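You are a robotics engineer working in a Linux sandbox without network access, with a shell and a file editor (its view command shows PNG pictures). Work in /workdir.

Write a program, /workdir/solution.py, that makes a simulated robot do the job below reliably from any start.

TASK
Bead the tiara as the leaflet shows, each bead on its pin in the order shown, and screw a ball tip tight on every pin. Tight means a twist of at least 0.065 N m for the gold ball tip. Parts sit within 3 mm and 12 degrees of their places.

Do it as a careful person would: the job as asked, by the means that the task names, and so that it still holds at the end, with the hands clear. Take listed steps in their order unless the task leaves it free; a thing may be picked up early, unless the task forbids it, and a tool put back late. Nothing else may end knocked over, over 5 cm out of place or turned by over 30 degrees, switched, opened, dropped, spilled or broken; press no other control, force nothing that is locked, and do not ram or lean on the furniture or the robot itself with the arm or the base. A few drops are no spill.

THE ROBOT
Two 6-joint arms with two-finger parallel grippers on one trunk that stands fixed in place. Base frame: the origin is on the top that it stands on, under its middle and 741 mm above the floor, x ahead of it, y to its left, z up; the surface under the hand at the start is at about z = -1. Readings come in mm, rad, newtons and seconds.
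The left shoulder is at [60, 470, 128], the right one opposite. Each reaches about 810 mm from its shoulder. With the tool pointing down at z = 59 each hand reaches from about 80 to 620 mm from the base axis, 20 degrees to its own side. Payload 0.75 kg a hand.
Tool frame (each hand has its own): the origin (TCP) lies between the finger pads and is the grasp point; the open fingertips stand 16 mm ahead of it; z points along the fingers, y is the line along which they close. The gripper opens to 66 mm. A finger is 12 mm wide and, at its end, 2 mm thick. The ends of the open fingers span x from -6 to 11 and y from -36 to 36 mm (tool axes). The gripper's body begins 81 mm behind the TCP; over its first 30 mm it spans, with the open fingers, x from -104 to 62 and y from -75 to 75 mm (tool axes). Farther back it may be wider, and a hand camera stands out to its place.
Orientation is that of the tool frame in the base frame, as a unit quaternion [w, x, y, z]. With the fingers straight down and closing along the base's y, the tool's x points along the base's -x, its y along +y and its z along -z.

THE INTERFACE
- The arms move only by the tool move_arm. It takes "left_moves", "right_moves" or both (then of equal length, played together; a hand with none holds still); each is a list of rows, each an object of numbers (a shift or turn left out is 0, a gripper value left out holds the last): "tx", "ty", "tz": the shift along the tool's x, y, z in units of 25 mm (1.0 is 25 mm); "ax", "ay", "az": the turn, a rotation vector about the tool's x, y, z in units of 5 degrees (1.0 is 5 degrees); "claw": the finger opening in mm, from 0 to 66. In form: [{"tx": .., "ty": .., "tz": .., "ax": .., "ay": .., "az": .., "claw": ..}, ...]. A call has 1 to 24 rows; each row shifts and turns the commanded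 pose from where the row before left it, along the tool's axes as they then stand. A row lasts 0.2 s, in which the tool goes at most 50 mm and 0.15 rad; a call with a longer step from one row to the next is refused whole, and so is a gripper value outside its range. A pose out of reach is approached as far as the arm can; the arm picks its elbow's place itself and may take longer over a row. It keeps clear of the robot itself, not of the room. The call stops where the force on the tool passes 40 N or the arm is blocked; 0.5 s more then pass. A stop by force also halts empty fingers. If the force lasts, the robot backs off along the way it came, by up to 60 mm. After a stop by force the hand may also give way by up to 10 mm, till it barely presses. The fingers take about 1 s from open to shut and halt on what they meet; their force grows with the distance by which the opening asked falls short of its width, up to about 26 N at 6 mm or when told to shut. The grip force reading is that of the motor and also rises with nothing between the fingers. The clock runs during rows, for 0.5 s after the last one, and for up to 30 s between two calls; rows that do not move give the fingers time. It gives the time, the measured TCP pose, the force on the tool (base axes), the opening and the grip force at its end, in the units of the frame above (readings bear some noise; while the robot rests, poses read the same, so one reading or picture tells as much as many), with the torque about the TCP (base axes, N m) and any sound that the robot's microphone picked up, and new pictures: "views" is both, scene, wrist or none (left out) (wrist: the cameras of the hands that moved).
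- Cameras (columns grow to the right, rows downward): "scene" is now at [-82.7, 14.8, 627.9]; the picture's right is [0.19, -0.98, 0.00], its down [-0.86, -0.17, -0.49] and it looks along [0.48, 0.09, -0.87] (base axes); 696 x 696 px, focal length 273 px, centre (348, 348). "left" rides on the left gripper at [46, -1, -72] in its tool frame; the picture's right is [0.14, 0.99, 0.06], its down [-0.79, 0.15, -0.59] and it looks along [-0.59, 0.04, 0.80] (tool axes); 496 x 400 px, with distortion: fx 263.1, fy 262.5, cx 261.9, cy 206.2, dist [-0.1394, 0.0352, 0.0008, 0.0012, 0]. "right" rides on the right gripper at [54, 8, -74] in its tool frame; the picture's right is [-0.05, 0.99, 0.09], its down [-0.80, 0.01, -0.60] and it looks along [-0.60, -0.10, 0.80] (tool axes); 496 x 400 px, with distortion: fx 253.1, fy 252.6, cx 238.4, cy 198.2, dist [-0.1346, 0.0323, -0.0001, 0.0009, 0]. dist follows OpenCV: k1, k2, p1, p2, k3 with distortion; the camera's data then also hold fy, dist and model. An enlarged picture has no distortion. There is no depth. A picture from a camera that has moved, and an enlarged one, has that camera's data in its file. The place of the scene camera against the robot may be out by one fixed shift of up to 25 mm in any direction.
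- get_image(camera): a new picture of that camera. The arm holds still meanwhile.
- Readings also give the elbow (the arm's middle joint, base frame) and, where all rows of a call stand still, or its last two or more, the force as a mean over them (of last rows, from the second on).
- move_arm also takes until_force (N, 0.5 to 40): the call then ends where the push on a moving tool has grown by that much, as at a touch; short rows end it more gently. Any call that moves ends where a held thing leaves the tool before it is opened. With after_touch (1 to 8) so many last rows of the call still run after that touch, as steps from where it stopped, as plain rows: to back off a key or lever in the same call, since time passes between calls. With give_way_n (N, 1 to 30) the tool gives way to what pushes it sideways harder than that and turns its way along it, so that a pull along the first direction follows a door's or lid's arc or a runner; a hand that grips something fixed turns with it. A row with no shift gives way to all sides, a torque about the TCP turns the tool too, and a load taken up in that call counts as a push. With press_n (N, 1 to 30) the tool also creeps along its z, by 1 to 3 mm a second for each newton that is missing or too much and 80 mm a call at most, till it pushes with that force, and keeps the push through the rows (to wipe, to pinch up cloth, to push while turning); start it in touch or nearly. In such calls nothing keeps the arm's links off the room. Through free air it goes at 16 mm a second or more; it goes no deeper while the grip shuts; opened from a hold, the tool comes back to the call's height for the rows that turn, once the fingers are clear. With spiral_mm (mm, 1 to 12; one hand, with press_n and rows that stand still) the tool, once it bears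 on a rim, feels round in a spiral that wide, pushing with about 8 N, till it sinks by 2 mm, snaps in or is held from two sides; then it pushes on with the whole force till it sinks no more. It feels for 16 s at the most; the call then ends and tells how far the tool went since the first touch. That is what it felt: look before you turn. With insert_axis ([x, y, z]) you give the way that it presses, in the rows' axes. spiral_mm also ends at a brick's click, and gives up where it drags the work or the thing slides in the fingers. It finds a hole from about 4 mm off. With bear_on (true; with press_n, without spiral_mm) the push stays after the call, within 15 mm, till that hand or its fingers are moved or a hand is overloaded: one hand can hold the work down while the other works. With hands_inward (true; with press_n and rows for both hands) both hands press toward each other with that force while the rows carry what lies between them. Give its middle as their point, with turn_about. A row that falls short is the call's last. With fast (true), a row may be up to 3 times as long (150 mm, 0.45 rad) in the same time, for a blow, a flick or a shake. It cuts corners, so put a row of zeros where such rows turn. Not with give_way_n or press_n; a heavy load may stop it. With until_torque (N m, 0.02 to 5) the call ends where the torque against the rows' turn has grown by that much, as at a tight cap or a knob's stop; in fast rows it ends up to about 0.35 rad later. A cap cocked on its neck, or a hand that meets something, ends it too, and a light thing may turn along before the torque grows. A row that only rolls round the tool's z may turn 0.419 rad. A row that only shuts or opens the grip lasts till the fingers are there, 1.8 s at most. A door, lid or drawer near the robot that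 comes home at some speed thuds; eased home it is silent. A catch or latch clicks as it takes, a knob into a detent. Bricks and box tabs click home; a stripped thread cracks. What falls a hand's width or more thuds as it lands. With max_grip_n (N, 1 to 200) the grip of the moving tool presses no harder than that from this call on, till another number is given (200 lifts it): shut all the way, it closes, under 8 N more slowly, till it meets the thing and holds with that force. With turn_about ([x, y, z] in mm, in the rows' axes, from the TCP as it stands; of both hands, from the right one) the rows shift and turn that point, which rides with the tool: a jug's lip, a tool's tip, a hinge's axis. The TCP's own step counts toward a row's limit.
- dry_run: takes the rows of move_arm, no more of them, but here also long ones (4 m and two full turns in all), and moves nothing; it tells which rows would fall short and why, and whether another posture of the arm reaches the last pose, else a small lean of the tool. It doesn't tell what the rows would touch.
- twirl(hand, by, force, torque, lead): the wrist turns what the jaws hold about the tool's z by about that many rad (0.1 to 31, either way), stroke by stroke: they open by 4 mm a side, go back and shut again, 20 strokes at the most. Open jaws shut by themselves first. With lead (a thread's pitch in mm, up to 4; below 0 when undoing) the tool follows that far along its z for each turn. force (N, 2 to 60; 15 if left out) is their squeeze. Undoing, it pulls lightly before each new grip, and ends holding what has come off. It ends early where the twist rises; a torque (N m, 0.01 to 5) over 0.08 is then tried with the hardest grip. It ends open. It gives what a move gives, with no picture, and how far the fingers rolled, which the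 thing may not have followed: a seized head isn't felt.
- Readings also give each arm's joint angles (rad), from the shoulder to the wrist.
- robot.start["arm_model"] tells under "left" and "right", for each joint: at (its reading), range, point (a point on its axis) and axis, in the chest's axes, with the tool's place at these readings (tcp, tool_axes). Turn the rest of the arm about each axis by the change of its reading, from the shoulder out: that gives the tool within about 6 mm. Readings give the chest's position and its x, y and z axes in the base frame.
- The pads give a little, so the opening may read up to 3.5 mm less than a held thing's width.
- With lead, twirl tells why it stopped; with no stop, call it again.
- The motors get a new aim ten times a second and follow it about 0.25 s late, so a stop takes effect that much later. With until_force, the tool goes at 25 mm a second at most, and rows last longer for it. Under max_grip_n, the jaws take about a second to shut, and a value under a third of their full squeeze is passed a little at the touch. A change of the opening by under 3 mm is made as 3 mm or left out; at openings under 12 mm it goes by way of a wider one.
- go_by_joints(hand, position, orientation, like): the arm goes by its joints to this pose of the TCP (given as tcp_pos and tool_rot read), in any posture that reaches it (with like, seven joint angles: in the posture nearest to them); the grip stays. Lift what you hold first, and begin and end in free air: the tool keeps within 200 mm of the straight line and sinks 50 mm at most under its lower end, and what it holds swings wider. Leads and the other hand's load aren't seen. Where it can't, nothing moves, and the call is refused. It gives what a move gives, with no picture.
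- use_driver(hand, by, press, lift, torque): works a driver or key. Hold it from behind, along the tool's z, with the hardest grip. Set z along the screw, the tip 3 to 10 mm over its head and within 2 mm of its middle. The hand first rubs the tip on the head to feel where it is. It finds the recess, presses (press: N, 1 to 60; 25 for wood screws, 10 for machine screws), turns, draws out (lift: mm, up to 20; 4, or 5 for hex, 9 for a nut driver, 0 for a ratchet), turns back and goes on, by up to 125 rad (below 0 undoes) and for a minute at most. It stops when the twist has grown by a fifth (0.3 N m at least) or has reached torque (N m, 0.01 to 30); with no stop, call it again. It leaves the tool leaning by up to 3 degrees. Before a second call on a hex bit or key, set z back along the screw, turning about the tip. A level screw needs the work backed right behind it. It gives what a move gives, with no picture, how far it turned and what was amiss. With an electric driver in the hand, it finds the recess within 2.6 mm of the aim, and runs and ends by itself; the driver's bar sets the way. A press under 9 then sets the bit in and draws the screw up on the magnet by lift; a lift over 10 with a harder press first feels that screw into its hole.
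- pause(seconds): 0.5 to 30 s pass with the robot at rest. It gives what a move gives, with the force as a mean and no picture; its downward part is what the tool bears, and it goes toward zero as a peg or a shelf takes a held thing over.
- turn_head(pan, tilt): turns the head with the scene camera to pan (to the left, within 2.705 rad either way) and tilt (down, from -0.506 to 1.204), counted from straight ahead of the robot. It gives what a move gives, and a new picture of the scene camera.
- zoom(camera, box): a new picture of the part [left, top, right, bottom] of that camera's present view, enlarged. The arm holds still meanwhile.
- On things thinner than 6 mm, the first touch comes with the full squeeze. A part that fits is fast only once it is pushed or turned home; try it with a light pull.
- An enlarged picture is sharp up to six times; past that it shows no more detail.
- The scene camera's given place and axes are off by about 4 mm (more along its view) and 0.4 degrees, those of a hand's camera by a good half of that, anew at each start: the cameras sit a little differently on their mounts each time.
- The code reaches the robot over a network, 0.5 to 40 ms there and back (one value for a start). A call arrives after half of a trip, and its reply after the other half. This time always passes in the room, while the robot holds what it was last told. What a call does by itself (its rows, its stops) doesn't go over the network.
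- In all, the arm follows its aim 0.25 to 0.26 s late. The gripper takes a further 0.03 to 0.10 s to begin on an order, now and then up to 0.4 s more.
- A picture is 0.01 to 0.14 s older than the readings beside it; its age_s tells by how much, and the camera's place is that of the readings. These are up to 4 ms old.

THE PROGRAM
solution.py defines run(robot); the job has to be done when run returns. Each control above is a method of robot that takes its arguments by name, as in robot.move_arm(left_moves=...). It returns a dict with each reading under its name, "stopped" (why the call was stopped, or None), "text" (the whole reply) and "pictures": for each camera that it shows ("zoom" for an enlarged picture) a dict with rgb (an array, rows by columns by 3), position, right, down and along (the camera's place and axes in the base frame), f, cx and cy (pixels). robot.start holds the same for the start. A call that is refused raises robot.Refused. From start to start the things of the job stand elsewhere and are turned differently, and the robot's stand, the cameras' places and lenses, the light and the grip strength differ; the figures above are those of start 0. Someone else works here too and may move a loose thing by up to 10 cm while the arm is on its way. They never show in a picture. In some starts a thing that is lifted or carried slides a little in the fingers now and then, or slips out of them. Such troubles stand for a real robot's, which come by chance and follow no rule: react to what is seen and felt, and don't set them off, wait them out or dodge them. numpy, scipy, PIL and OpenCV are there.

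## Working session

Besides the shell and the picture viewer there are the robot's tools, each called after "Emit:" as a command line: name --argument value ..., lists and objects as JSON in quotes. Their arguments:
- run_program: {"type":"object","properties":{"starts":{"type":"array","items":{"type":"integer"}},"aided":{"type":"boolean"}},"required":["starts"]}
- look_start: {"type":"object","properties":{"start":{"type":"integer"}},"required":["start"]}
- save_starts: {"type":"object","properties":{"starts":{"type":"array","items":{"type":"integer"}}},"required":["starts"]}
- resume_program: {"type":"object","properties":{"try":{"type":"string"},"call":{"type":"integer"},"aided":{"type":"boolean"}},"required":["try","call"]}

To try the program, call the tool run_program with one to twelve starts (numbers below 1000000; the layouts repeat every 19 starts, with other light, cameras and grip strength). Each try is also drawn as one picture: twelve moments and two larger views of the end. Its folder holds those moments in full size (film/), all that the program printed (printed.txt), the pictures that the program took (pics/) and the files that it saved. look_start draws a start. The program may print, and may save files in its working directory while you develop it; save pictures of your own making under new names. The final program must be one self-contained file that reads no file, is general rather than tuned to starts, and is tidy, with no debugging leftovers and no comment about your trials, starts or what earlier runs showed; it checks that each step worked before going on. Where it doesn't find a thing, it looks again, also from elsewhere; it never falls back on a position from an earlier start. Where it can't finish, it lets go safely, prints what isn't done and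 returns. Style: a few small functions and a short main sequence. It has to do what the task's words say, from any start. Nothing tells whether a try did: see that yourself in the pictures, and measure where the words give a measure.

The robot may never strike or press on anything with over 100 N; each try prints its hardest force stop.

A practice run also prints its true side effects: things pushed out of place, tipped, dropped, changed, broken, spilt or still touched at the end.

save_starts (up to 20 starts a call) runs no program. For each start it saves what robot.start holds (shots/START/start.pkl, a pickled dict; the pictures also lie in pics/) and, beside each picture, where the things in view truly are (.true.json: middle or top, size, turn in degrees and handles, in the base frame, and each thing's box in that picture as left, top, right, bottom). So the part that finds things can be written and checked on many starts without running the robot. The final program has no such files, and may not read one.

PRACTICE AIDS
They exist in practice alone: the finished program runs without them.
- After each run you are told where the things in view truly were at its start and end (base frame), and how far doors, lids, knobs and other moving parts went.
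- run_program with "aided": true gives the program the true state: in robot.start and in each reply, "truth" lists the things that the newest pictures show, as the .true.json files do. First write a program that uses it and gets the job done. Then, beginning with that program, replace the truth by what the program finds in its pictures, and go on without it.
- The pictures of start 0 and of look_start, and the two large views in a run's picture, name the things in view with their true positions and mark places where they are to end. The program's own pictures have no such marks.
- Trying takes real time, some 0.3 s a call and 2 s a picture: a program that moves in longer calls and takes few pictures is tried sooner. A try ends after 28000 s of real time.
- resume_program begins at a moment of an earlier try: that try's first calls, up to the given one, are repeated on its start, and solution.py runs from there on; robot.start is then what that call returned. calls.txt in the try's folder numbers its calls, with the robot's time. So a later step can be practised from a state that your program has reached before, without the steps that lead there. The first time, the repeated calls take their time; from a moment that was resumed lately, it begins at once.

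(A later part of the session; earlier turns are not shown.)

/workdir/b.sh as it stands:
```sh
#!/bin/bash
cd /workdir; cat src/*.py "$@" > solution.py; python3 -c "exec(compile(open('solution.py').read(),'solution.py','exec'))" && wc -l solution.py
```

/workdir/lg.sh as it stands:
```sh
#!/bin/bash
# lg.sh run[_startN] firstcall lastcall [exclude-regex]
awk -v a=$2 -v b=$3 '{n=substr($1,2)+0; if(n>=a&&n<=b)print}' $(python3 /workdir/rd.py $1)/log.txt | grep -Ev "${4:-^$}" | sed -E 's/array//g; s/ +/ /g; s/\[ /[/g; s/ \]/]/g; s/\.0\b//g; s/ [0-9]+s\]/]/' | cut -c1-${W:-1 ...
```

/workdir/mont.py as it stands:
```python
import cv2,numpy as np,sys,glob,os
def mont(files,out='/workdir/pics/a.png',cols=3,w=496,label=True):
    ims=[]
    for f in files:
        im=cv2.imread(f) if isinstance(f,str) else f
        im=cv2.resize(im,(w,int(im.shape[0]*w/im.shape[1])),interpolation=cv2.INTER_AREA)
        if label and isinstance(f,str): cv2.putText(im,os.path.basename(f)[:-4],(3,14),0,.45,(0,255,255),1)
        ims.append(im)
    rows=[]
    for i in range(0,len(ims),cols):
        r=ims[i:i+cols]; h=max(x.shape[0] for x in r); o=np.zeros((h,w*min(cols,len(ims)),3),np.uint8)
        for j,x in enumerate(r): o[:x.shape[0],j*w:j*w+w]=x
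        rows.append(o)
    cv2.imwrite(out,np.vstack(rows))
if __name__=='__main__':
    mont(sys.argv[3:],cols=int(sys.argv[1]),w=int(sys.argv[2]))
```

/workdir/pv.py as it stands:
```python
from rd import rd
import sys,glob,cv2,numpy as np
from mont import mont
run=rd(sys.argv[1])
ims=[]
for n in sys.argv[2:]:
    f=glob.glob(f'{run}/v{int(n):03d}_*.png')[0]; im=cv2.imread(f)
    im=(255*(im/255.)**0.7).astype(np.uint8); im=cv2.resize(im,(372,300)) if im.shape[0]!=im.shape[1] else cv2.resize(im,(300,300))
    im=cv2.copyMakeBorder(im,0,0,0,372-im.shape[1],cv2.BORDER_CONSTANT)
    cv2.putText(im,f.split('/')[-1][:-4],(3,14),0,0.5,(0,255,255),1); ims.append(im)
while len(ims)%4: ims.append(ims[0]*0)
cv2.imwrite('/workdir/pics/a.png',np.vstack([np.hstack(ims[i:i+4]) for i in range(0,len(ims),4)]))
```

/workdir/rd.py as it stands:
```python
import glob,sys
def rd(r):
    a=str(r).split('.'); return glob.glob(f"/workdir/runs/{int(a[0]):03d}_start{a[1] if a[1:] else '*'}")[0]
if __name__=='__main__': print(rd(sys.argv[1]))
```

```bash
cd /workdir; W=150 ./lg.sh 33 0 2000 'top|slide|enter|tiara|learn|stroke [0-9]+/[0-9]+  drift|bead [01]' | head -120
```

```text
[351 v-1] STEP ball tip left inner
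[356 v1] plan left tilt 36 phi 36 open 19 stage 
[363 v2] take True (([0.4, 0. , 12.7]), 13, 32.7)
[366 v3] held 1.11 [0.2 0.1 13.2] moved [-0.3 0.1 0.5] lean 0 az 150 true[6.9 0.4 -3.2] tilt 2 yaw 104
[370 v3] set down [210.9 78.6 26.7] lean 0 az 150
[374 v5] plan left tilt 0 phi 0 open 23 direct 
[380 v6] take True (([0.4, 0. , 9.2]), 12.5, 32.5)
[382 v7] held 1.08 [0.3 0.1 9.3] moved [-0.1 0.1 0.] lean 0 az 127 true[7.2 0.2 -2.9] tilt 0 yaw -167
[382 v7] thread True th 0.71 moved [0.2 -0.1 0.] true[5.8 0.5 -3.3] tilt 0 yaw -87
[389 v8] held 1.11 [0.2 0.1 10.2] moved [-0.1 -0. 0.9] lean 0 az 27 true[7. 0.8 -1.2] tilt 0 yaw 114
[391 v9] along True [-0.1 -0.5 3.3] F [1, -0.9, -3.7] true[6.8 -0.5 -0.3] tilt 0 yaw -86
[394 v9] start True off [0.3 -1.1 -1.1]
[445 v19] stroke 45/90 STOP drift [-0.1 0.2 -0.1] w 12.5 F [-0.6, -1.1, 0.1] T -0.1
[452 v20] stroke 7/90 STOP drift [-0.3 -0.4 -0.] w 12.5 F [-0.2, -1.3, 0.9] T -0.16
[454 v20] STEP ball tip right inner
[460 v22] plan right tilt 0 phi 0 open 23 direct 
[466 v23] take True (([0.5, -0. , 9.1]), 12.5, 33.4)
[468 v24] held 1.14 [0.3 -0.2 10.6] moved [-0.2 -0.2 1.5] lean 0 az -64 true[6.7 0.9 -2.7] tilt 0 yaw -160
[468 v24] thread True th 0.69 moved [-0.9 -0.1 0.] true[6. -0.1 -3.3] tilt 0 yaw -88
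[475 v25] held 1.05 [-0. -0.1 10.5] moved [-0.4 0.1 -0.1] lean 0 az -130 true[6.8 -0.4 -2.5] tilt 0 yaw 141
[479 v27] along True [-0.4 1.1 6.9] F [1.1, 4, -2.2] true[6. 0.9 3.7] tilt 0 yaw -89
[482 v27] start True off [0.2 -0.7 0.]
[558 v39] stroke 29/75 STOP drift [1.2 -0.4 0.2] w 12.5 F [-0.6, -0.5, 0.8] T -0.13
[566 v40] stroke 6/75 STOP drift [-0.3 1.1 1.4] w 12.8 F [-0.1, -2.8, -0.4] T -0.1
[568 v40] STEP ball tip right outer
[572 v42] plan right tilt 0 phi 0 open 19 direct 
[579 v43] take True (([1.3, -0. , 7.9]), 13, 33.9)
[581 v44] held 0.97 [1. -0.1 8.2] moved [-0.3 -0.1 0.3] lean 0 az 32 true[7. 0.4 -2.2] tilt 0 yaw -168
[581 v44] thread True th 0.91 moved [-0.4 -0.4 0.] true[6.3 0.7 -3.3] tilt 0 yaw -87
[588 v45] held 1.04 [0.9 -0.1 8.9] moved [-0.1 0. 0.8] lean 0 az -119 true[7.5 -0.1 -1.9] tilt 1 yaw 113
[590 v46] along True [-0.4 0.4 4.1] F [0.3, 1.2, -3.2] true[5.3 0.7 0.7] tilt 1 yaw -87
[593 v46] start True off [-0.1 -0.3 -0.4]
[617 v50] stroke 41/270 STOP drift [3.6 -0.8 0.1] w 12.5 F [0.4, 0.6, 0.8] T -0.12
[625 v51] stroke 4/270 STOP drift [-0.2 0. -0.] w 12.5 F [1.2, 1.4, 2.6] T -0.06
[627 v51] STEP ball tip left outer
[634 v53] plan left tilt -24 phi -51 open 21 stage CROSS
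[641 v54] take True (([4.2, -0. , 10.4]), 14.5, 32.8)
[644 v55] held 0.83 [4. 0.3 10.3] moved [-0.2 0.3 -0.1] lean 85 az -48 true[6.9 0.8 -2.7] tilt 87 yaw 44
[648 v55] set down [210. 79.2 25.1] lean 85 az -48
[652 v57] plan left tilt 36 phi -48 open 23 stage 
[658 v58] take True (([2.8, 0. , 12.]), 12.5, 33.3)
[660 v59] held 0.96 [2.5 0.1 12.] moved [-0.3 0.1 -0.1] lean 0 az -55 true[7. 1.4 -3.4] tilt 1 yaw -21
[664 v59] set down [210.1 79.3 25.8] lean 1 az 139
[668 v61] plan left tilt 0 phi 0 open 23 direct 
[674 v62] take True (([0.4, -0. , 10.1]), 12.8, 33.5)
[677 v63] held 1.00 [-0.1 0.1 10.5] moved [-0.5 0.1 0.4] lean 0 az -39 true[7.1 0.5 -2.2] tilt 0 yaw -161
[677 v63] thread True th 0.83 moved [-0.6 0.5 0.] true[6.3 -0.4 -3.3] tilt 0 yaw -85
[684 v64] held 0.97 [0.4 0.1 10.6] moved [0.5 0. 0.1] lean 1 az 94 true[5.4 0.2 -1.9] tilt 0 yaw 119
[686 v65] along True [0.7 0. 4.6] F [-0.1, -1.8, -4.1] true[6.3 -0.4 0.7] tilt 0 yaw -86
[689 v65] start True off [-0.5 0.1 -0.2]
[712 v69] stroke 53/270 STOP drift [-2.2 -0.1 0.1] w 12.5 F [0, -1.6, -0.6] T -0.07
[717 v70] stroke 10/270 STOP drift [-1.7 -0.4 0.2] w 12.5 F [-1.4, -1.8, -0.2] T -0.22
[719 v70] STEP ball tip centre
[724 v72] plan left tilt 12 phi -72 open 25 stage CROSS
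[730 v73] take True (([3.1, -0. , 10.6]), 13.8, 33.3)
[733 v74] held 1.15 [3.5 -0.1 11.] moved [0.4 -0.1 0.3] lean 86 az 2 true[7. 0.8 -2.6] tilt 85 yaw 80
[737 v74] set down [209.3 78.9 24.] lean 85 az 2
[741 v76] plan left tilt -42 phi 42 open 23 stage 
[747 v77] take True (([2.8, 0. , 12.]), 12.5, 33.1)
[750 v78] held 0.92 [3.1 0.1 12.3] moved [0.3 0.1 0.3] lean 13 az 60 true[6.8 1.2 -1.6] tilt 1 yaw -97
[754 v78] set down [210.5 78.2 26.8] lean 13 az 59
[758 v80] plan left tilt 0 phi 0 open 23 direct 
[764 v81] take True (([0.7, 0. , 9.9]), 12.8, 32.8)
[767 v82] held 1.11 [0.3 0.1 9.6] moved [-0.4 0.1 -0.2] lean 0 az 125 true[7.3 0.4 -2.6] tilt 0 yaw 113
[767 v82] thread True th 0.89 moved [0.5 -0.5 0.] true[6.5 1.1 -3.3] tilt 0 yaw -87
[774 v83] held 1.03 [0.5 0.2 9.7] moved [0.2 0.1 0.1] lean 0 az -146 true[6.8 -0.4 -2.3] tilt 0 yaw 42
[776 v84] along True [-0.6 0.9 4.2] F [0.9, -1.1, -2.6] true[5.5 1.1 1.7] tilt 0 yaw -89
[779 v84] start True off [-0.7 0.4 -0.9]
[799 v88] stroke 27/270 STOP drift [-0.1 0.4 -0.] w 12.5 F [0.5, -1.8, -0.2] T -0.13
[804 v89] stroke 6/270 STOP drift [-0.5 -0. -0.] w 12.8 F [-0.3, -1, 0.6] T -0.08
[807 v89] END
```

```bash
cd /workdir && ./b.sh dbg.py log.py; df -h /workdir | tail -1
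```

```text
1585 solution.py
/dev/vda        252G  2.7G   79G   4% /
```

Emit:
run_program --starts '[56,40,55]' --aided true

```text
start 56: the program crashed; ended at 222 s after 101 calls; force stops 0; side effects: bt long blue is still touched; picture: runs/034_start56/film.png
truly, at the start (base frame, mm): large purple bead middle [313.0, -108.0, 12.0], turned -162.0 degrees; white bead middle [319.0, 8.0, 9.0], turned 166.0 degrees; red bead middle [60.0, -157.0, 0.0], turned -146.0 degrees; long blue bead middle [245.0, 276.0, 9.0], turned -131.0 degrees; red bead middle [106.0, 225.0, 10.0], turned 41.0 degrees; white bead middle [313.0, -24.0, 9.0], turned 17.0 degrees; red bead middle [183.0, 198.0, 10.0], turned -149.0 degrees; white bead middle [76.0, 129.0, -2.0], turned -45.0 degrees; long blue bead middle [148.0, 244.0, 9.0], turned -47.0 degrees; long blue bead middle [172.0, 376.0, -1.0], turned -180.0 degrees; gold ball tip middle [58.0, 88.0, -1.0], turned 88.0 degrees; gold ball tip middle [84.0, -85.0, 0.0], turned 129.0 degrees; gold ball tip middle [247.0, -92.0, 10.0], turned -123.0 degrees; gold ball tip middle [228.0, -49.0, 10.0], turned 29.0 degrees; gold ball tip middle [220.0, -206.0, 10.0], turned -172.0 degrees; green bead middle [137.0, 277.0, 10.0], turned -89.0 degrees
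truly, at the end (base frame, mm): large purple bead middle [172.0, 54.0, 30.0], turned -112.0 degrees; white bead middle [319.0, 8.0, 9.0], turned 166.0 degrees; red bead middle [60.0, -157.0, 0.0], turned -146.0 degrees; long blue bead middle [242.0, 275.0, 9.0], turned -169.0 degrees; red bead middle [106.0, 225.0, 10.0], turned 41.0 degrees; white bead middle [313.0, -24.0, 9.0], turned 17.0 degrees; red bead middle [183.0, 198.0, 10.0], turned -149.0 degrees; white bead middle [76.0, 129.0, -2.0], turned -45.0 degrees; long blue bead middle [148.0, 241.0, 9.0], turned -69.0 degrees; long blue bead middle [172.0, 383.0, 19.0], turned 90.0 degrees; gold ball tip middle [58.0, 88.0, -1.0], turned 88.0 degrees; gold ball tip middle [84.0, -85.0, 0.0], turned 129.0 degrees; gold ball tip middle [247.0, -92.0, 10.0], turned -123.0 degrees; gold ball tip middle [228.0, -49.0, 10.0], turned 29.0 degrees; gold ball tip middle [220.0, -206.0, 10.0], turned -172.0 degrees; green bead middle [137.0, 277.0, 10.0], turned -89.0 degrees
[101] blue bead for the left outer pin: there is no free way for the left arm
[101] blue bead for the left outer pin: there is no free way for the left arm
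[101] blue bead for the left outer pin: there is no free way for the left arm
same setback thrice

start 40: the program ran to its end; ended at 1424 s after 922 calls; force stops 0; side effects: none; picture: runs/034_start40/film.png
truly, at the start (base frame, mm): large purple bead middle [62.0, -97.0, 9.0], turned -174.0 degrees; white bead middle [27.0, 117.0, 6.0], turned -127.0 degrees; red bead middle [72.0, -165.0, 8.0], turned 4.0 degrees; long blue bead middle [147.0, -4.0, 18.0], turned -27.0 degrees; red bead middle [247.0, 85.0, 19.0], turned 115.0 degrees; white bead middle [349.0, 230.0, 17.0], turned 153.0 degrees; red bead middle [159.0, -296.0, 8.0], turned 158.0 degrees; white bead middle [266.0, 314.0, 6.0], turned 136.0 degrees; long blue bead middle [353.0, 148.0, 18.0], turned 43.0 degrees; long blue bead middle [218.0, -156.0, 18.0], turned 1.0 degrees; gold ball tip middle [185.0, -111.0, 18.0], turned 33.0 degrees; gold ball tip middle [89.0, 23.0, 7.0], turned -13.0 degrees; gold ball tip middle [298.0, 171.0, 18.0], turned 84.0 degrees; gold ball tip middle [341.0, -107.0, 6.0], turned 97.0 degrees; gold ball tip middle [195.0, 254.0, 18.0], turned -68.0 degrees; tiara leaflet middle [501.0, -75.0, 132.0], turned -97.0 degrees
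truly, at the end (base frame, mm): large purple bead middle [179.0, 6.0, 39.0], turned 124.0 degrees; red bead middle [179.0, 6.0, 70.0], turned -73.0 degrees; long blue bead middle [179.0, 5.0, 87.0], turned -6.0 degrees; white bead middle [179.0, 6.0, 55.0], turned 150.0 degrees; white bead middle [197.0, 41.0, 52.0], turned 82.0 degrees; long blue bead middle [231.0, 61.0, 39.0], turned 31.0 degrees; gold ball tip middle [184.0, -34.0, 67.0], turned -82.0 degrees; gold ball tip middle [179.0, 5.0, 105.0], turned 163.0 degrees; gold ball tip middle [231.0, 61.0, 56.0], turned -50.0 degrees; gold ball tip middle [211.0, -64.0, 56.0], turned 126.0 degrees; gold ball tip middle [197.0, 41.0, 67.0], turned 154.0 degrees; green bead middle [172.0, 240.0, 19.0], turned -96.0 degrees; yellow bead middle [182.0, -238.0, 17.0], turned -96.0 degrees; tiara band middle [230.0, -3.0, 57.0], turned -99.0 degrees; tiara bead board middle [222.0, -3.0, 12.0], turned -96.0 degrees
[631] ball tip for the right outer pin: the right arm was stopped in row 6 (right hand): the held thing left the tool; the commanded pose is now the measured one
[893] ball tip for the centre pin: no ball tip is felt on the centre pin
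[922] The tiara is finished.

start 55: the program crashed; ended at 1391 s after 852 calls; force stops 0; side effects: none; picture: runs/034_start55/film.png
truly, at the start (base frame, mm): large purple bead middle [237.0, -307.0, 18.0], turned 19.0 degrees; white bead middle [212.0, 197.0, 14.0], turned -161.0 degrees; red bead middle [285.0, 76.0, 16.0], turned 153.0 degrees; long blue bead middle [405.0, -101.0, 15.0], turned -168.0 degrees; red bead middle [395.0, 240.0, 16.0], turned -55.0 degrees; white bead middle [197.0, -88.0, 14.0], turned 36.0 degrees; red bead middle [378.0, 81.0, 16.0], turned 176.0 degrees; white bead middle [451.0, 209.0, 14.0], turned -172.0 degrees; long blue bead middle [240.0, -38.0, 15.0], turned -141.0 degrees; long blue bead middle [368.0, 196.0, 15.0], turned 122.0 degrees; gold ball tip middle [188.0, 50.0, 16.0], turned -121.0 degrees; gold ball tip middle [352.0, 127.0, 16.0], turned 23.0 degrees; gold ball tip middle [314.0, 245.0, 16.0], turned 93.0 degrees; gold ball tip middle [245.0, -114.0, 16.0], turned -5.0 degrees; gold ball tip middle [283.0, 267.0, 16.0], turned 81.0 degrees; green bead middle [249.0, 228.0, 16.0], turned -95.0 degrees
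truly, at the end (base frame, mm): large purple bead middle [263.0, -28.0, 38.0], turned 74.0 degrees; white bead middle [263.0, -28.0, 55.0], turned -123.0 degrees; red bead middle [272.0, -71.0, 36.0], turned 160.0 degrees; long blue bead middle [303.0, -100.0, 38.0], turned -174.0 degrees; red bead middle [278.0, 11.0, 36.0], turned 154.0 degrees; white bead middle [272.0, -71.0, 52.0], turned 160.0 degrees; red bead middle [263.0, -28.0, 71.0], turned 146.0 degrees; white bead middle [278.0, 11.0, 52.0], turned 140.0 degrees; long blue bead middle [262.0, -28.0, 90.0], turned -108.0 degrees; long blue bead middle [313.0, 36.0, 38.0], turned 47.0 degrees; gold ball tip middle [303.0, -100.0, 57.0], turned 6.0 degrees; gold ball tip middle [351.0, 127.0, 16.0], turned 23.0 degrees; gold ball tip middle [313.0, 36.0, 57.0], turned -22.0 degrees; gold ball tip middle [272.0, -71.0, 67.0], turned 126.0 degrees; gold ball tip middle [278.0, 11.0, 67.0], turned 88.0 degrees; tiara band middle [318.0, -33.0, 57.0], turned -94.0 degrees
[324] white bead for the left inner pin: the white bead is not in the fingers
[395] white bead for the left inner pin: no hand can take the white bead
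[561] ball tip for the left inner pin: the ball tip is not seen on the left inner pin
[812] ball tip for the left outer pin: the ball tip is not seen on the left outer pin
[836] ball tip for the left outer pin: the ball tip is not seen on the left outer pin
[852] ball tip for the left outer pin: the ball tip is not seen on the left outer pin
same setback thrice
```

```bash
cd /workdir; W=200 ./lg.sh 34.56 0 2000 'top|slide|enter|tiara'; python3 pv.py 34.56 30 31 32 33 34 35 36 37; python3 - <<'E'
import cv2,numpy as np,glob
a=cv2.imread('pics/a.png'); f=sorted(glob.glob('runs/034_start56/film/*.png')); b=cv2.imread(f[-1]); b=cv2.resize(b,(1488,int(b.shape[0]*1488/b.shape[1]))); cv2.imwrite('pics/a.png',np.vstack([a,b[150:750]]))
E
```

```text
[55 v19] calibrated [232.23 50.66 4.66] 0.943 [1.6 -0.8 -0.3 -2. 0.3 1.7] [1.4 0.9 -0.6 -3.8 0.8 0.5]
[63 v26] survey [('yell', 197, -173, 12), ('blue', 171, 371, 0), ('ball', 243, -94, 11), ('red ', 180, 195, 13), ('ball', 224, -52, 11), ('yell', 55, 85, 1), ('ball', 215, -208, 11), ('blue', 145, 240
[63 v26] STEP purple bead centre
[65 v27] learn purp 0.73 [310.5 -108.4 9.1] lean 0 az 0 lead 0.37 true[2.5 0.4 2.9] tilt 0 yaw -162
[67 v28] learn purp 0.72 [309.5 -109.8 11.3] lean 0 az 0 lead 0.63 true[3.5 1.8 0.7] tilt 0 yaw -162
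[67 v28] plan right tilt 0 phi 0 open 30 direct 
[69 v29] learn purp 0.63 [309.8 -109.8 11.3] lean 0 az 0 lead 0.90 true[3.2 1.8 0.7] tilt 0 yaw -162
[73 v29] take True (([2.6, 0. , 7.6]), 18.3, 32.6)
[75 v30] held 0.86 [2.4 -0.1 7.7] moved [-0.2 -0.1 0.1] lean 0 az 82 true[3.3 2.9 -0.5] tilt 0 yaw -110
[85 v31] STEP blue bead left outer
[88 v32] learn blue 0.77 [171. 380.6 -1.2] lean 90 az 0 lead 0.47 true[1. -4.6 0.2] tilt 90 yaw -180
[91 v33] learn blue 0.58 [172.2 373.1 2.8] lean 90 az 0 lead 0.03 true[-0.2 2.9 -3.8] tilt 90 yaw -180
[93 v34] learn blue 0.76 [174.3 371.7 4.4] lean 89 az 0 lead 0.39 true[-2.3 4.3 -5.4] tilt 90 yaw -180
[93 v34] plan left tilt 41 phi -48 open 22 direct 
[95 v35] learn blue 0.73 [174. 375.8 2.1] lean 89 az 0 lead 1.10 true[-2. 0.2 -3.1] tilt 90 yaw -180
[95 v35] take False False
[95 v35] plan left tilt 41 phi -48 open 22 direct 
[97 v36] learn blue 0.72 [173.5 376.7 1.1] lean 91 az 0 lead 1.55 true[-1.5 -0.7 -2.1] tilt 90 yaw -180
[101 v36] take True (([2.1, -0. , 12.5]), 11.4, 33.2)
[101 v36] !! blue bead for the left outer pin: there is no free way for the left arm
[101 v36] !! blue bead for the left outer pin: there is no free way for the left arm
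[101 v36] !! blue bead for the left outer pin: there is no free way for the left armTraceback (most recent call last):
  File "/workdir/pv.py", line 7, in <module>
    f=glob.glob(f'{run}/v{int(n):03d}_*.png')[0]; im=cv2.imread(f)
      ~~~~~~~~~~~~~~~~~~~~~~~~~~~~~~~~~~~~~~~^^^
IndexError: list index out of range
```

View /workdir/pics/a.png

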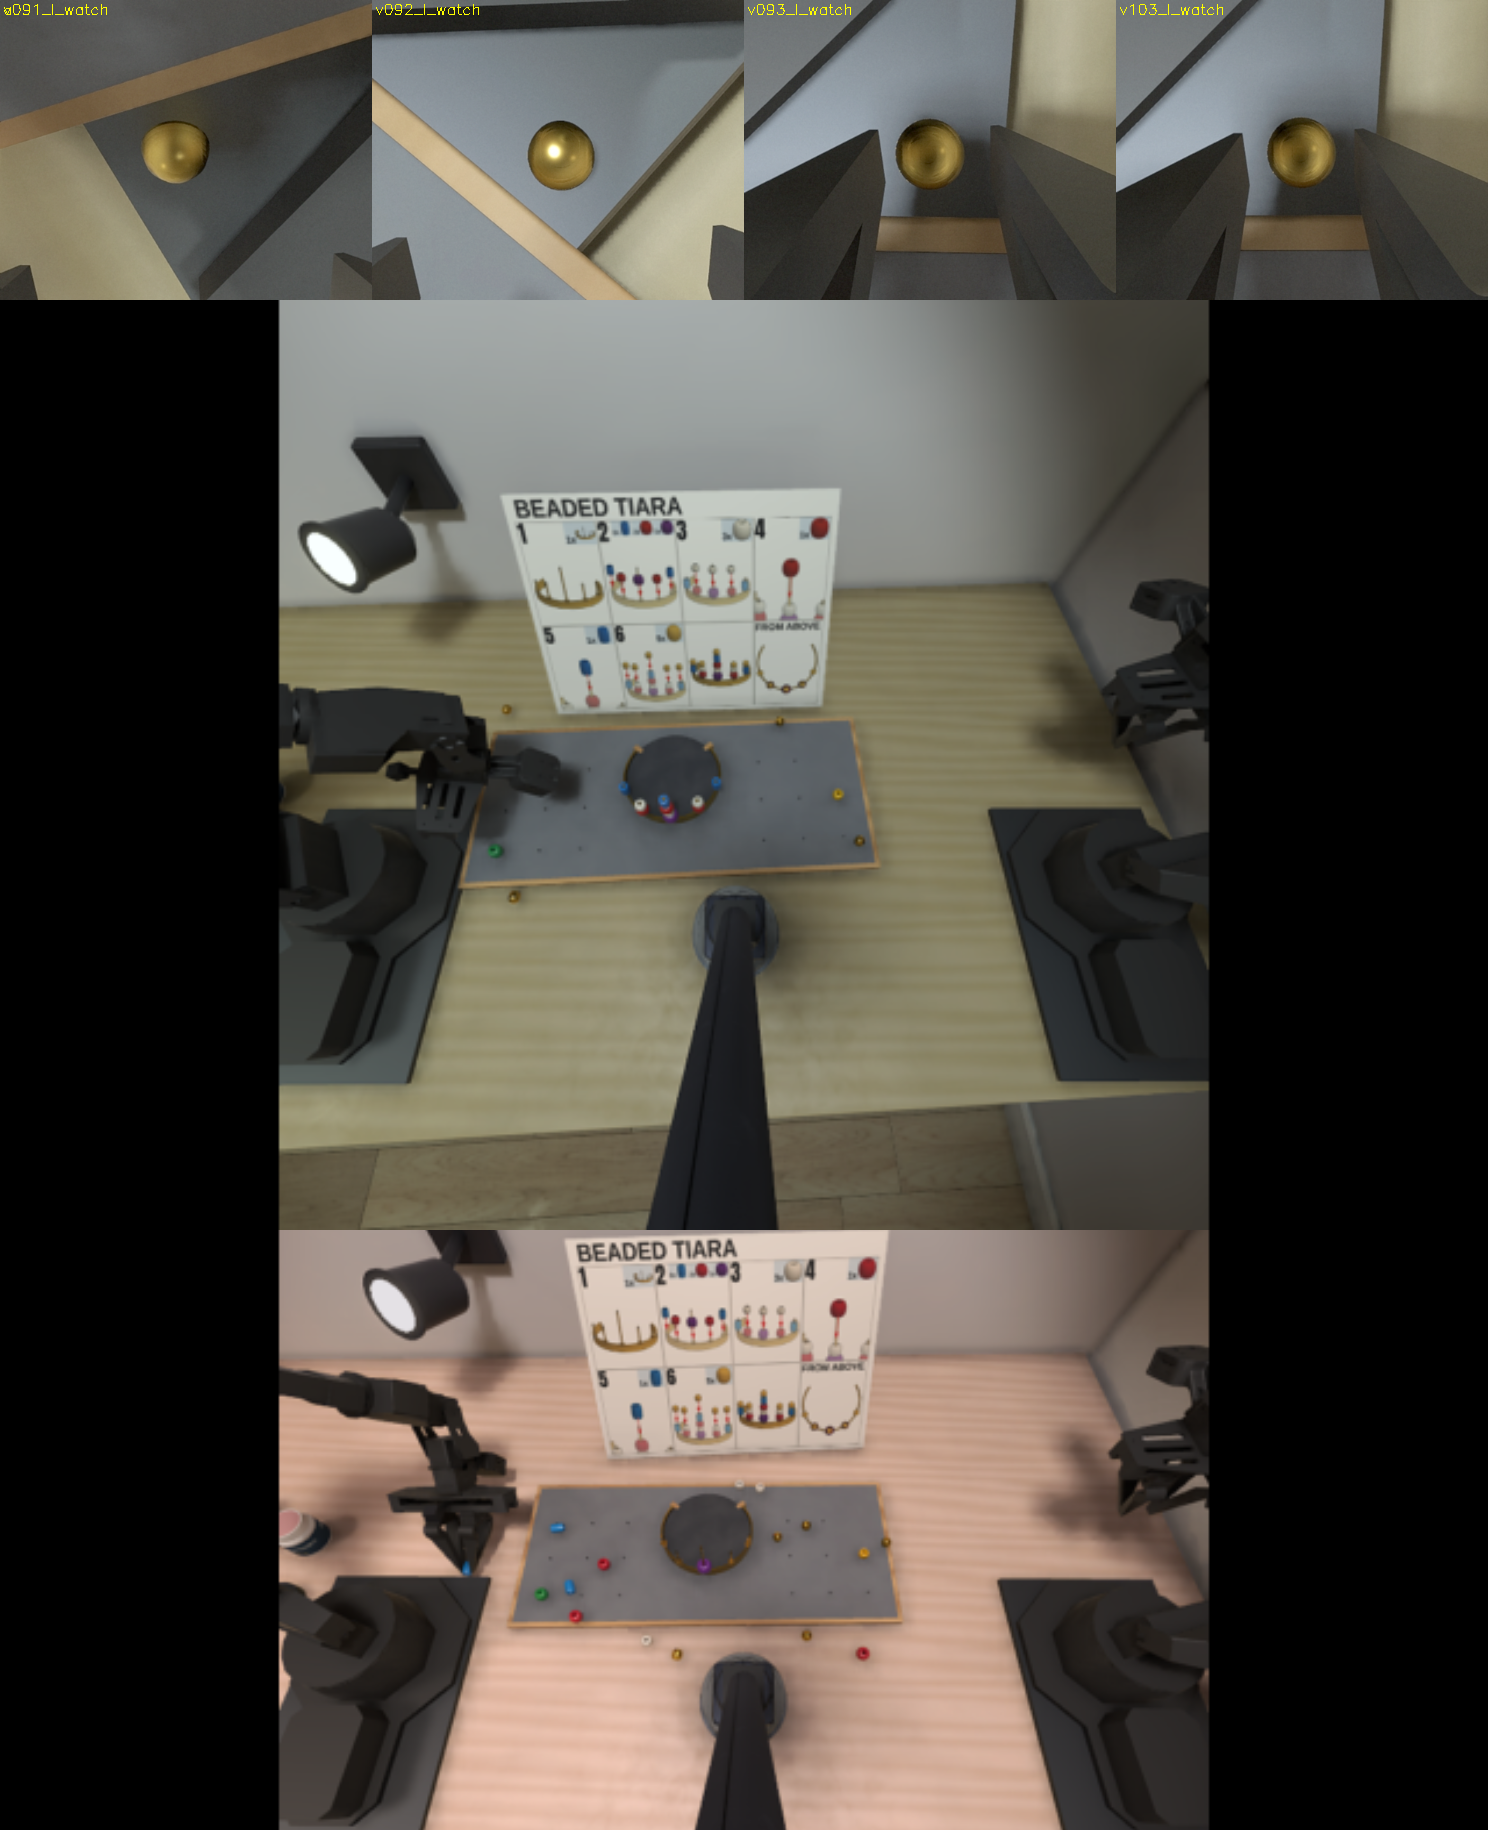

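```bash
cd /workdir && W=150 ./lg.sh 34.40 622 690 'learn|bead 0'; echo; W=150 ./lg.sh 34.40 870 922 'learn|bead 0'
```

```text
[622 v144] top (([-0., -0., -0.]), 'in tool', ([-0.9, 0. , 7.2])) 0.58 true[0.1 -2.6 -2.4] tilt 0 yaw 130
[625 v144] stroke 32/270 STOP drift [-1.2 1. 0.6] w 12.9 F [-0.3, -0.7, 1.1] T -0.03
[628 v145] top (([0.3, 0.3, -0.]), 'in tool', ([2.1, 1.5, 7.8])) 0.55 true[1.1 -2.6 -2.4] tilt 0 yaw 129
[631 v145] reply: right joints allow a turn about the tool's z of: [3.665, -2.443] | stopped in row 6 (right hand): the held thing left the tool; the 
[631 v145] !! ball tip for the right outer pin: the right arm was stopped in row 6 (right hand): the held thing left the tool; the commanded pose is n
[641 v152] survey [('yell', 176, -236, 19), ('ball', 300, 179, 18), ('gree', 171, 243, 20), ('ball', 86, 27, 7)]
[643 v153] top (([-1.6, 3.7, -0.]), 'in tool', ([-4.8, 3.1, 68.5])) 0.71 true[0.8 2.1 -2.4] tilt 0 yaw 129
[645 v154] top (([-0.5, 5. , -0.]), 'in tool', ([-1.2, -2.3, 31.7])) 0.67 true[0.8 2.1 -2.4] tilt 0 yaw 129
[649 v155] top (([0.4, 0.1, -0.]), 'in tool', ([-0. , 0.5, 8.2])) 0.61 true[1.4 -2.8 -2.4] tilt 0 yaw 129
[651 v155] stroke 34/270 STOP drift [0.3 -0.5 -0.] w 12.9 F [-0.9, -1.6, -1.3] T -0.02
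[654 v156] top (([-0.5, -0. , -0.]), 'in tool', ([0. , -1.3, 8.])) 0.59 true[-0.1 -2.9 -2.4] tilt 0 yaw 128
[657 v156] stroke 33/270 STOP drift [-1.5 0.7 -0.] w 12.9 F [0.6, -0.8, 0.3] T -0.04
[660 v157] top (([0.2, -0.1, -0.]), 'in tool', ([1.8, 1.4, 8.])) 0.58 true[0.4 -2.9 -2.4] tilt 0 yaw 128
[663 v157] stroke 33/270 STOP drift [-0.1 0.4 0.] w 12.9 F [-0.1, -0.9, -0.5] T -0.05
[666 v158] top (([1.1, -0.7, -0.]), 'in tool', ([1.8, 0.8, 7.9])) 0.56 true[1.2 -3.8 -2.4] tilt 0 yaw 129
[670 v158] stroke 34/270 STOP drift [-0.7 0.6 -0.2] w 12.9 F [-0.4, 0.1, -0.1] T -0.03
[673 v159] top (([-0.8, 0.5, -0.]), 'in tool', ([1.3, 0.1, 9.2])) 0.56 true[0.1 -2.1 -2.4] tilt 0 yaw 128
[675 v159] stroke 33/270 STOP drift [-0.8 0.6 0.1] w 12.9 F [-0.5, -0.7, -0.1] T -0.04
[678 v160] top (([0.2, 0.1, -0.]), 'in tool', ([1.9, 1.2, 9.3])) 0.55 true[0.9 -2.6 -2.4] tilt 0 yaw 128
[682 v160] stroke 44/270 STOP drift [1. -1. 0.] w 12.9 F [-0.5, -2.3, 0.7] T -0.05
[685 v161] top (([-0.6, 0.4, -0.]), 'in tool', ([-0.6, -1.3, 8.9])) 0.63 true[-0.3 -2.6 -2.4] tilt 0 yaw 127
[689 v161] stroke 35/270 STOP drift [1.1 -0.6 -0.1] w 12.9 F [0.3, -0.6, 0] T -0.04

[871 v196] top (([-0.2, 0.9, -0.]), 'in tool', ([1.2, -0.4, 6.4])) 0.70 true[1.1 -1.3 -1.8] tilt 0 yaw 18
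[874 v196] stroke 269/270 drift [0.1 0.5 -0.3] w 13.3 F [-1.6, -1.6, 0.5] T 0.01
[877 v197] top (([1.5, 2. , -0.]), 'in tool', ([1.5, 0.3, 8.2])) 0.61 true[2.4 -1.2 -2.8] tilt 0 yaw 109
[879 v197] stroke 270/270 drift [-0.5 -1.2 0.1] w 12.9 F [-0.2, -0.5, -0.4] T 0.05
[882 v198] top (([-0.3, 0.1, -0.]), 'in tool', ([1.7, 0.4, 7.9])) 0.49 true[0.8 -2.2 -2.8] tilt 0 yaw -162
[886 v198] stroke 36/270 STOP drift [3.5 -0.4 -0.1] w 12.2 F [1.5, 1.4, 3.1] T -0.02
[889 v199] top (([0.1, 0.6, -0.]), 'in tool', ([-0.8, -1.3, 8.])) 0.50 true[1.2 -2.3 -2.8] tilt 0 yaw 166
[893 v199] !! ball tip for the centre pin: no ball tip is felt on the centre pin
[904 v206] survey [('yell', 176, -236, 19), ('gree', 171, 244, 20)]
[906 v207] top (([-2.2, -1.7, -0.]), 'in tool', ([3. , -5.7, 67.2])) 0.52 true[0. -4.9 -2.8] tilt 0 yaw 169
[908 v208] top (([-2.4, -3.4, -0.]), 'in tool', ([2. , -0.3, 30.2])) 0.61 true[0. -4.9 -2.8] tilt 0 yaw 169
[912 v209] top (([-0.2, -0.4, -0.]), 'in tool', ([1.5, -0.5, 8.6])) 0.49 true[2.5 -1.5 -2.8] tilt 0 yaw 169
[914 v209] stroke 7/270 STOP drift [0.8 0.2 -0.1] w 12.9 F [-0.3, 1.7, -0.6] T -0.14
[917 v210] top (([0.9, 1.1, -0.]), 'in tool', ([1.3, 0.1, 8.5])) 0.49 true[3.6 -0.1 -2.8] tilt 0 yaw 164
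[919 v210] stroke 16/270 STOP drift [-2. -0.7 0.2] w 12.6 F [-1.1, -1.8, 0.3] T -0.1
[922 v210] !! The tiara is finished.
[922 v210] END
```

```bash
cd /workdir && W=150 ./lg.sh 34.40 380 870 'learn|bead 0' | grep -E "STEP|stroke|top|!!" | grep -B1 -A1 -E "STOP|STEP|!!" | sed -E 's/top \(\(//; s/.in tool., //; s/ F \[[^]]*\]//; s/true\[[^]]*\] tilt//' | cut -c1-110
```

```text
[423 v102] [-0.3, -0.3, -0.]), ([2.6, 1.2, 8.6])) 0.70  0 yaw -175
[427 v102] stroke 58/75 STOP drift [-1. -0.4 -0.1] w 12.9 T -0.06
[430 v103] [0.4, 1.9, -0.]), ([2.2, 3.1, 8.1])) 0.66  0 yaw 159
[435 v103] stroke 19/75 STOP drift [0. -0.2 -0.3] w 12.6 T -0.06
[437 v103] STEP ball tip right inner
[456 v107] stroke 74/74 drift [1.5 -0. -0.5] w 12.6 T 0.04
--
[524 v121] [-1. , 0.6, -0.]), ([1.1, 0.9, 7.5])) 0.56  0 yaw -60
[526 v121] stroke 23/75 STOP drift [0.2 -0.1 0.] w 13.3 T -0.09
[529 v122] [0.8, 0.3, -0.]), ([2. , 0.2, 7.4])) 0.53  0 yaw -78
[532 v122] stroke 20/75 STOP drift [0.5 -1. 0.2] w 12.9 T -0.02
[534 v122] STEP ball tip right outer
[591 v136] stroke 74/74 drift [0.4 0.8 -0.9] w 12.9 T 0.05
--
[617 v143] [-0.4, 0.2, -0.]), ([0.1, -0.2, 7.7])) 0.58  0 yaw 160
[619 v143] stroke 32/270 STOP drift [1.6 -1.3 0.1] w 12.9 T -0.05
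[622 v144] [-0., -0., -0.]), ([-0.9, 0. , 7.2])) 0.58  0 yaw 130
[625 v144] stroke 32/270 STOP drift [-1.2 1. 0.6] w 12.9 T -0.03
[628 v145] [0.3, 0.3, -0.]), ([2.1, 1.5, 7.8])) 0.55  0 yaw 129
[631 v145] reply: right joints allow a turn about the tool's z of: [3.665, -2.443] | stopped in row 6 (right h
[631 v145] !! ball tip for the right outer pin: the right arm was stopped in row 6 (right hand): the held thin
[643 v153] [-1.6, 3.7, -0.]), ([-4.8, 3.1, 68.5])) 0.71  0 yaw 129
--
[649 v155] [0.4, 0.1, -0.]), ([-0. , 0.5, 8.2])) 0.61  0 yaw 129
[651 v155] stroke 34/270 STOP drift [0.3 -0.5 -0.] w 12.9 T -0.02
[654 v156] [-0.5, -0. , -0.]), ([0. , -1.3, 8.])) 0.59  0 yaw 128
[657 v156] stroke 33/270 STOP drift [-1.5 0.7 -0.] w 12.9 T -0.04
[660 v157] [0.2, -0.1, -0.]), ([1.8, 1.4, 8.])) 0.58  0 yaw 128
[663 v157] stroke 33/270 STOP drift [-0.1 0.4 0.] w 12.9 T -0.05
[666 v158] [1.1, -0.7, -0.]), ([1.8, 0.8, 7.9])) 0.56  0 yaw 129
[670 v158] stroke 34/270 STOP drift [-0.7 0.6 -0.2] w 12.9 T -0.03
[673 v159] [-0.8, 0.5, -0.]), ([1.3, 0.1, 9.2])) 0.56  0 yaw 128
[675 v159] stroke 33/270 STOP drift [-0.8 0.6 0.1] w 12.9 T -0.04
[678 v160] [0.2, 0.1, -0.]), ([1.9, 1.2, 9.3])) 0.55  0 yaw 128
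[682 v160] stroke 44/270 STOP drift [1. -1. 0.] w 12.9 T -0.05
[685 v161] [-0.6, 0.4, -0.]), ([-0.6, -1.3, 8.9])) 0.63  0 yaw 127
[689 v161] stroke 35/270 STOP drift [1.1 -0.6 -0.1] w 12.9 T -0.04
[692 v162] [-0.1, 0.1, -0.]), ([0.3, -0.3, 8.9])) 0.58  0 yaw 127
[694 v162] stroke 34/270 STOP drift [0.3 -0.5 -0.] w 12.9 T -0.04
[697 v163] [-0.1, -0.3, -0.]), ([0.3, 0. , 8.9])) 0.59  0 yaw 127
[699 v163] stroke 34/270 STOP drift [-0.7 0.6 0.1] w 12.9 T -0.06
[702 v164] [0.4, -0.1, -0.]), ([1.3, -0.1, 8.9])) 0.59  0 yaw 127
[704 v164] stroke 34/270 STOP drift [-0.8 0.8 0.] w 12.9 T -0.06
[707 v165] [0.5, -0.6, -0.]), ([2.6, 1.2, 8.8])) 0.55  0 yaw 128
[711 v165] stroke 33/270 STOP drift [0.2 0.4 0.2] w 12.9 T -0.08
[714 v166] [0.2, -0.1, -0.]), ([1.1, 0.3, 9.5])) 0.59  0 yaw 128
[719 v166] stroke 33/270 STOP drift [-0.7 0.3 -0.1] w 12.9 T -0.04
[722 v167] [0.5, -0.3, -0.]), ([1. , 0.6, 7.6])) 0.56  0 yaw 127
[724 v167] stroke 34/270 STOP drift [-0.9 0.5 -0.1] w 12.9 T -0.05
[727 v168] [-0.9, 1. , -0.]), ([0.8, -0.2, 7.6])) 0.56  0 yaw 127
[729 v168] stroke 36/270 STOP drift [0. -0.1 -0.] w 12.6 T -0.03
[732 v169] [-0.8, 0.3, -0.]), ([0.3, -0.2, 7.5])) 0.58  0 yaw 126
[734 v169] stroke 36/270 STOP drift [0.2 -0.4 0.] w 12.6 T -0.08
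[737 v170] [0.1, 0.1, -0.]), ([0.2, -1.4, 7.3])) 0.57  0 yaw 126
[740 v170] stroke 38/270 STOP drift [1.8 -0.8 -0.] w 12.9 T -0.06
[743 v171] [0. , -0.2, -0.]), ([-0.4, -0.3, 9.3])) 0.61  0 yaw 126
[748 v171] stroke 35/270 STOP drift [-1.4 1.1 0.2] w 12.9 T -0.08
[751 v172] [0.5, -0.1, -0.]), ([2.2, 0.6, 9.4])) 0.57  0 yaw 126
[755 v172] stroke 7/270 STOP drift [1.1 -0.3 0.1] w 13.3 T -0.09
[757 v172] STEP ball tip left outer
[777 v176] stroke 74/74 drift [0.3 -0.6 -0.8] w 12.6 T -0.02
--
[805 v183] [-0.2, -0.4, -0.]), ([0.3, -0. , 7.9])) 0.52  0 yaw -27
[807 v183] stroke 58/270 STOP drift [-2.8 -0.4 -0.2] w 12.6 T -0.05
[810 v184] [-0.1, 0.6, -0.]), ([-1.1, -2.7, 7.7])) 0.53  0 yaw -46
[815 v184] stroke 12/270 STOP drift [0.7 0.4 -0.] w 12.9 T -0.09
[817 v184] STEP ball tip centre
[855 v192] stroke 74/74 drift [-0. 0.1 -0.] w 12.9 T -0.01
```

```bash
cd /workdir && W=150 ./lg.sh 34.55 0 60 'learn' | head -2;  W=150 ./lg.sh 34.55 305 440 'bead 0|tiara|enter|slide|top'
```

```text
[50 v17] calibrated [336.49 -36.05 10.6] 1.075 [-0.6 -0.7 -0.1 2.5 -0. -0.3] [-1. -0.4 0.1 2. 0.7 0.9]
[59 v24] survey [('yell', 273, -287, 19), ('red ', 284, 74, 20), ('red ', 379, 79, 20), ('whit', 213, 196, 19), ('red ', 395, 239, 20), ('blue', 242, 
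[308 v92] learn whit 0.31 [393.6 -97.7 23.9] lean 73 az 32 lead 0.01 None
[310 v93] NO FIT 0.20
[310 v93] NOT SEEN white bead [393.6 -97.68 23.92] None
[313 v94] learn whit 0.46 [392.3 -97.7 29.3] lean 69 az 59 lead 0.12 None
[315 v95] NO FIT 0.14
[315 v95] NOT SEEN white bead [392.35 -97.72 29.33] None
[317 v96] NO FIT 0.21
[317 v96] NOT SEEN white bead [392.35 -97.72 29.33] None
[317 v96] plan right tilt 0 phi 3 open 26 stage CROSS
[320 v97] learn whit 0.42 [391.3 -98.2 29.6] lean 70 az 59 lead 0.17 None
[324 v97] !! white bead for the left inner pin: the white bead is not in the fingers
[333 v104] survey [('yell', 272, -288, 19), ('red ', 377, 79, 20), ('blue', 240, -44, 18), ('ball', 245, -117, 18), ('ball', 314, 244, 18), ('ball', 3
[340 v111] survey [('yell', 272, -288, 19), ('red ', 377, 79, 20), ('blue', 240, -44, 18), ('ball', 245, -117, 18), ('ball', 314, 244, 18), ('ball', 3
[345 v113] NO FIT 0.21
[345 v113] NO FIT 0.25
[345 v113] NOT SEEN white bead [375.99 47.99 18.83] None
[347 v114] NO FIT 0.13
[347 v114] NOT SEEN white bead [375.99 47.99 18.83] None
[362 v120] NO FIT 0.19
[362 v120] learn whit 0.31 [405.3 -68.4 33.3] lean 70 az -1 lead 0.05 None
[364 v121] NO FIT 0.26
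[364 v121] NOT SEEN white bead [405.32 -68.36 33.33] None
[367 v122] NO FIT 0.21
[367 v122] NOT SEEN white bead [405.32 -68.36 33.33] None
[370 v123] NO FIT 0.27
[370 v123] NOT SEEN white bead [405.32 -68.36 33.33] None
[386 v129] NO FIT 0.27
[386 v129] NOT SEEN white bead [177.22 -103.99 18.83] None
[388 v130] NO FIT 0.24
[388 v130] NOT SEEN white bead [177.22 -103.99 18.83] None
[390 v131] NO FIT 0.12
[390 v131] learn whit 0.33 [249.4 -59.3 14.9] lean 70 az 89 lead 0.01 None
[392 v132] NO FIT 0.29
[392 v132] NOT SEEN white bead [249.45 -59.31 14.87] None
[395 v133] NO FIT 0.28
[395 v133] learn whit 0.36 [256. -57.3 7.3] lean 87 az 120 lead 0.20 None
[395 v133] !! white bead for the left inner pin: no hand can take the white bead
[404 v140] survey [('yell', 272, -288, 19), ('red ', 377, 79, 20), ('blue', 240, -44, 18), ('ball', 245, -117, 18), ('ball', 314, 244, 18), ('ball', 3
[406 v141] learn whit 0.77 [451.4 208.5 22.7] lean 0 az 0 lead 0.40 true[-0.4 1.5 -8.7] tilt 0 yaw -172
[408 v142] learn whit 0.87 [452.4 207. 20.2] lean 0 az 0 lead 0.91 true[-1.4 3. -6.2] tilt 0 yaw -172
[408 v142] plan left tilt 0 phi 0 open 25 direct 
[410 v143] learn whit 0.87 [452.8 206.9 20.3] lean 0 az 0 lead 1.44 true[-1.8 3.1 -6.3] tilt 0 yaw -172
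[414 v143] take True (([4.5, -0. , 10.8]), 14.3, 32.8)
[416 v144] held 0.70 [4.8 0. 11.] moved [0.3 0. 0.2] lean 1 az -159 true[-0.3 2.8 -4.1] tilt 0 yaw 142
[426 v145] STEP red bead centre
[428 v146] learn red 0.75 [378.2 78.2 21.] lean 0 az 0 lead 0.28 true[-1.2 2.8 -5.] tilt 0 yaw 176
[430 v147] learn red 0.74 [378.2 78. 20.5] lean 0 az 0 lead 0.58 true[-1.2 3. -4.5] tilt 0 yaw 176
[430 v147] plan left tilt 0 phi 0 open 28 direct 
[432 v148] learn red 0.66 [378.5 77.9 20.4] lean 0 az 0 lead 0.80 true[-1.5 3.1 -4.4] tilt 0 yaw 176
[436 v148] take True (([2.6, -0. , 8.1]), 18, 33)
[438 v149] held 0.90 [2.9 -0. 8.1] moved [0.3 -0. -0.] lean 0 az -80 true[0.1 2.8 -2.9] tilt 0 yaw 146
```

```bash
cd /workdir && grep survey runs/034_start55/log.txt | cut -c1-700 | head -4; W=150 ./lg.sh 34.55 275 308 'bead 0|tiara|enter|slide|top'; python3 pv.py 34.55 92 94 97 113 120 129 131 133 21 22 23 141
```

```text
[59 v24 128s] survey [('yell', 273, -287, 19), ('red ', 284, 74, 20), ('red ', 379, 79, 20), ('whit', 213, 196, 19), ('red ', 395, 239, 20), ('blue', 242, -42, 18), ('whit', 198, -91, 19), ('blue', 406, -105, 18), ('ball', 246, -118, 18), ('ball', 315, 245, 18), ('blue', 367, 194, 18), ('ball', 352, 125, 18), ('ball', 188, 48, 18), ('gree', 247, 227, 20), ('ball', 284, 267, 18), ('purp', 236, -310, 22)]
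[270 v75 546s] survey [('yell', 273, -287, 19), ('red ', 379, 79, 20), ('blue', 240, -44, 18), ('ball', 246, -118, 18), ('ball', 315, 245, 18), ('ball', 352, 125, 18), ('ball', 194, 50, 6), ('ball', 284, 267, 18), ('gree', 247, 227, 20)]
[333 v104 650s] survey [('yell', 272, -288, 19), ('red ', 377, 79, 20), ('blue', 240, -44, 18), ('ball', 245, -117, 18), ('ball', 314, 244, 18), ('ball', 352, 125, 18), ('ball', 193, 50, 6), ('gree', 247, 227, 20), ('ball', 284, 267, 18)]
[340 v111 660s] survey [('yell', 272, -288, 19), ('red ', 377, 79, 20), ('blue', 240, -44, 18), ('ball', 245, -117, 18), ('ball', 314, 244, 18), ('ball', 352, 125, 18), ('ball', 193, 50, 6), ('gree', 247, 227, 20), ('ball', 284, 267, 18)]
[275 v77] NO FIT 0.20
[275 v77] NO FIT 0.27
[275 v77] NOT SEEN white bead [376.05 48.58 18.83] None
[277 v78] NO FIT 0.14
[277 v78] NOT SEEN white bead [376.05 48.58 18.83] None
[279 v79] NO FIT 0.09
[279 v79] NOT SEEN white bead [335.52 210.07 18.83] None
[281 v80] NO FIT 0.09
[281 v80] NOT SEEN white bead [335.52 210.07 18.83] None
[287 v82] NO FIT 0.25
[287 v82] NO FIT 0.27
[287 v82] NOT SEEN white bead [383.92 44.11 18.83] None
[289 v83] NO FIT 0.14
[289 v83] NOT SEEN white bead [383.92 44.11 18.83] None
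[295 v86] NO FIT 0.21
[295 v86] learn whit 0.31 [411.2 -38.1 39.] lean 73 az -14 lead 0.09 None
[297 v87] NO FIT 0.26
[297 v87] NOT SEEN white bead [411.24 -38.06 38.97] None
[299 v88] NO FIT 0.30
[299 v88] NOT SEEN white bead [411.24 -38.06 38.97] None
[301 v89] NO FIT 0.22
[301 v89] NO FIT 0.29
[301 v89] NOT SEEN white bead [411.24 -38.06 38.97] None
[308 v92] learn whit 0.31 [393.6 -97.7 23.9] lean 73 az 32 lead 0.01 None
```

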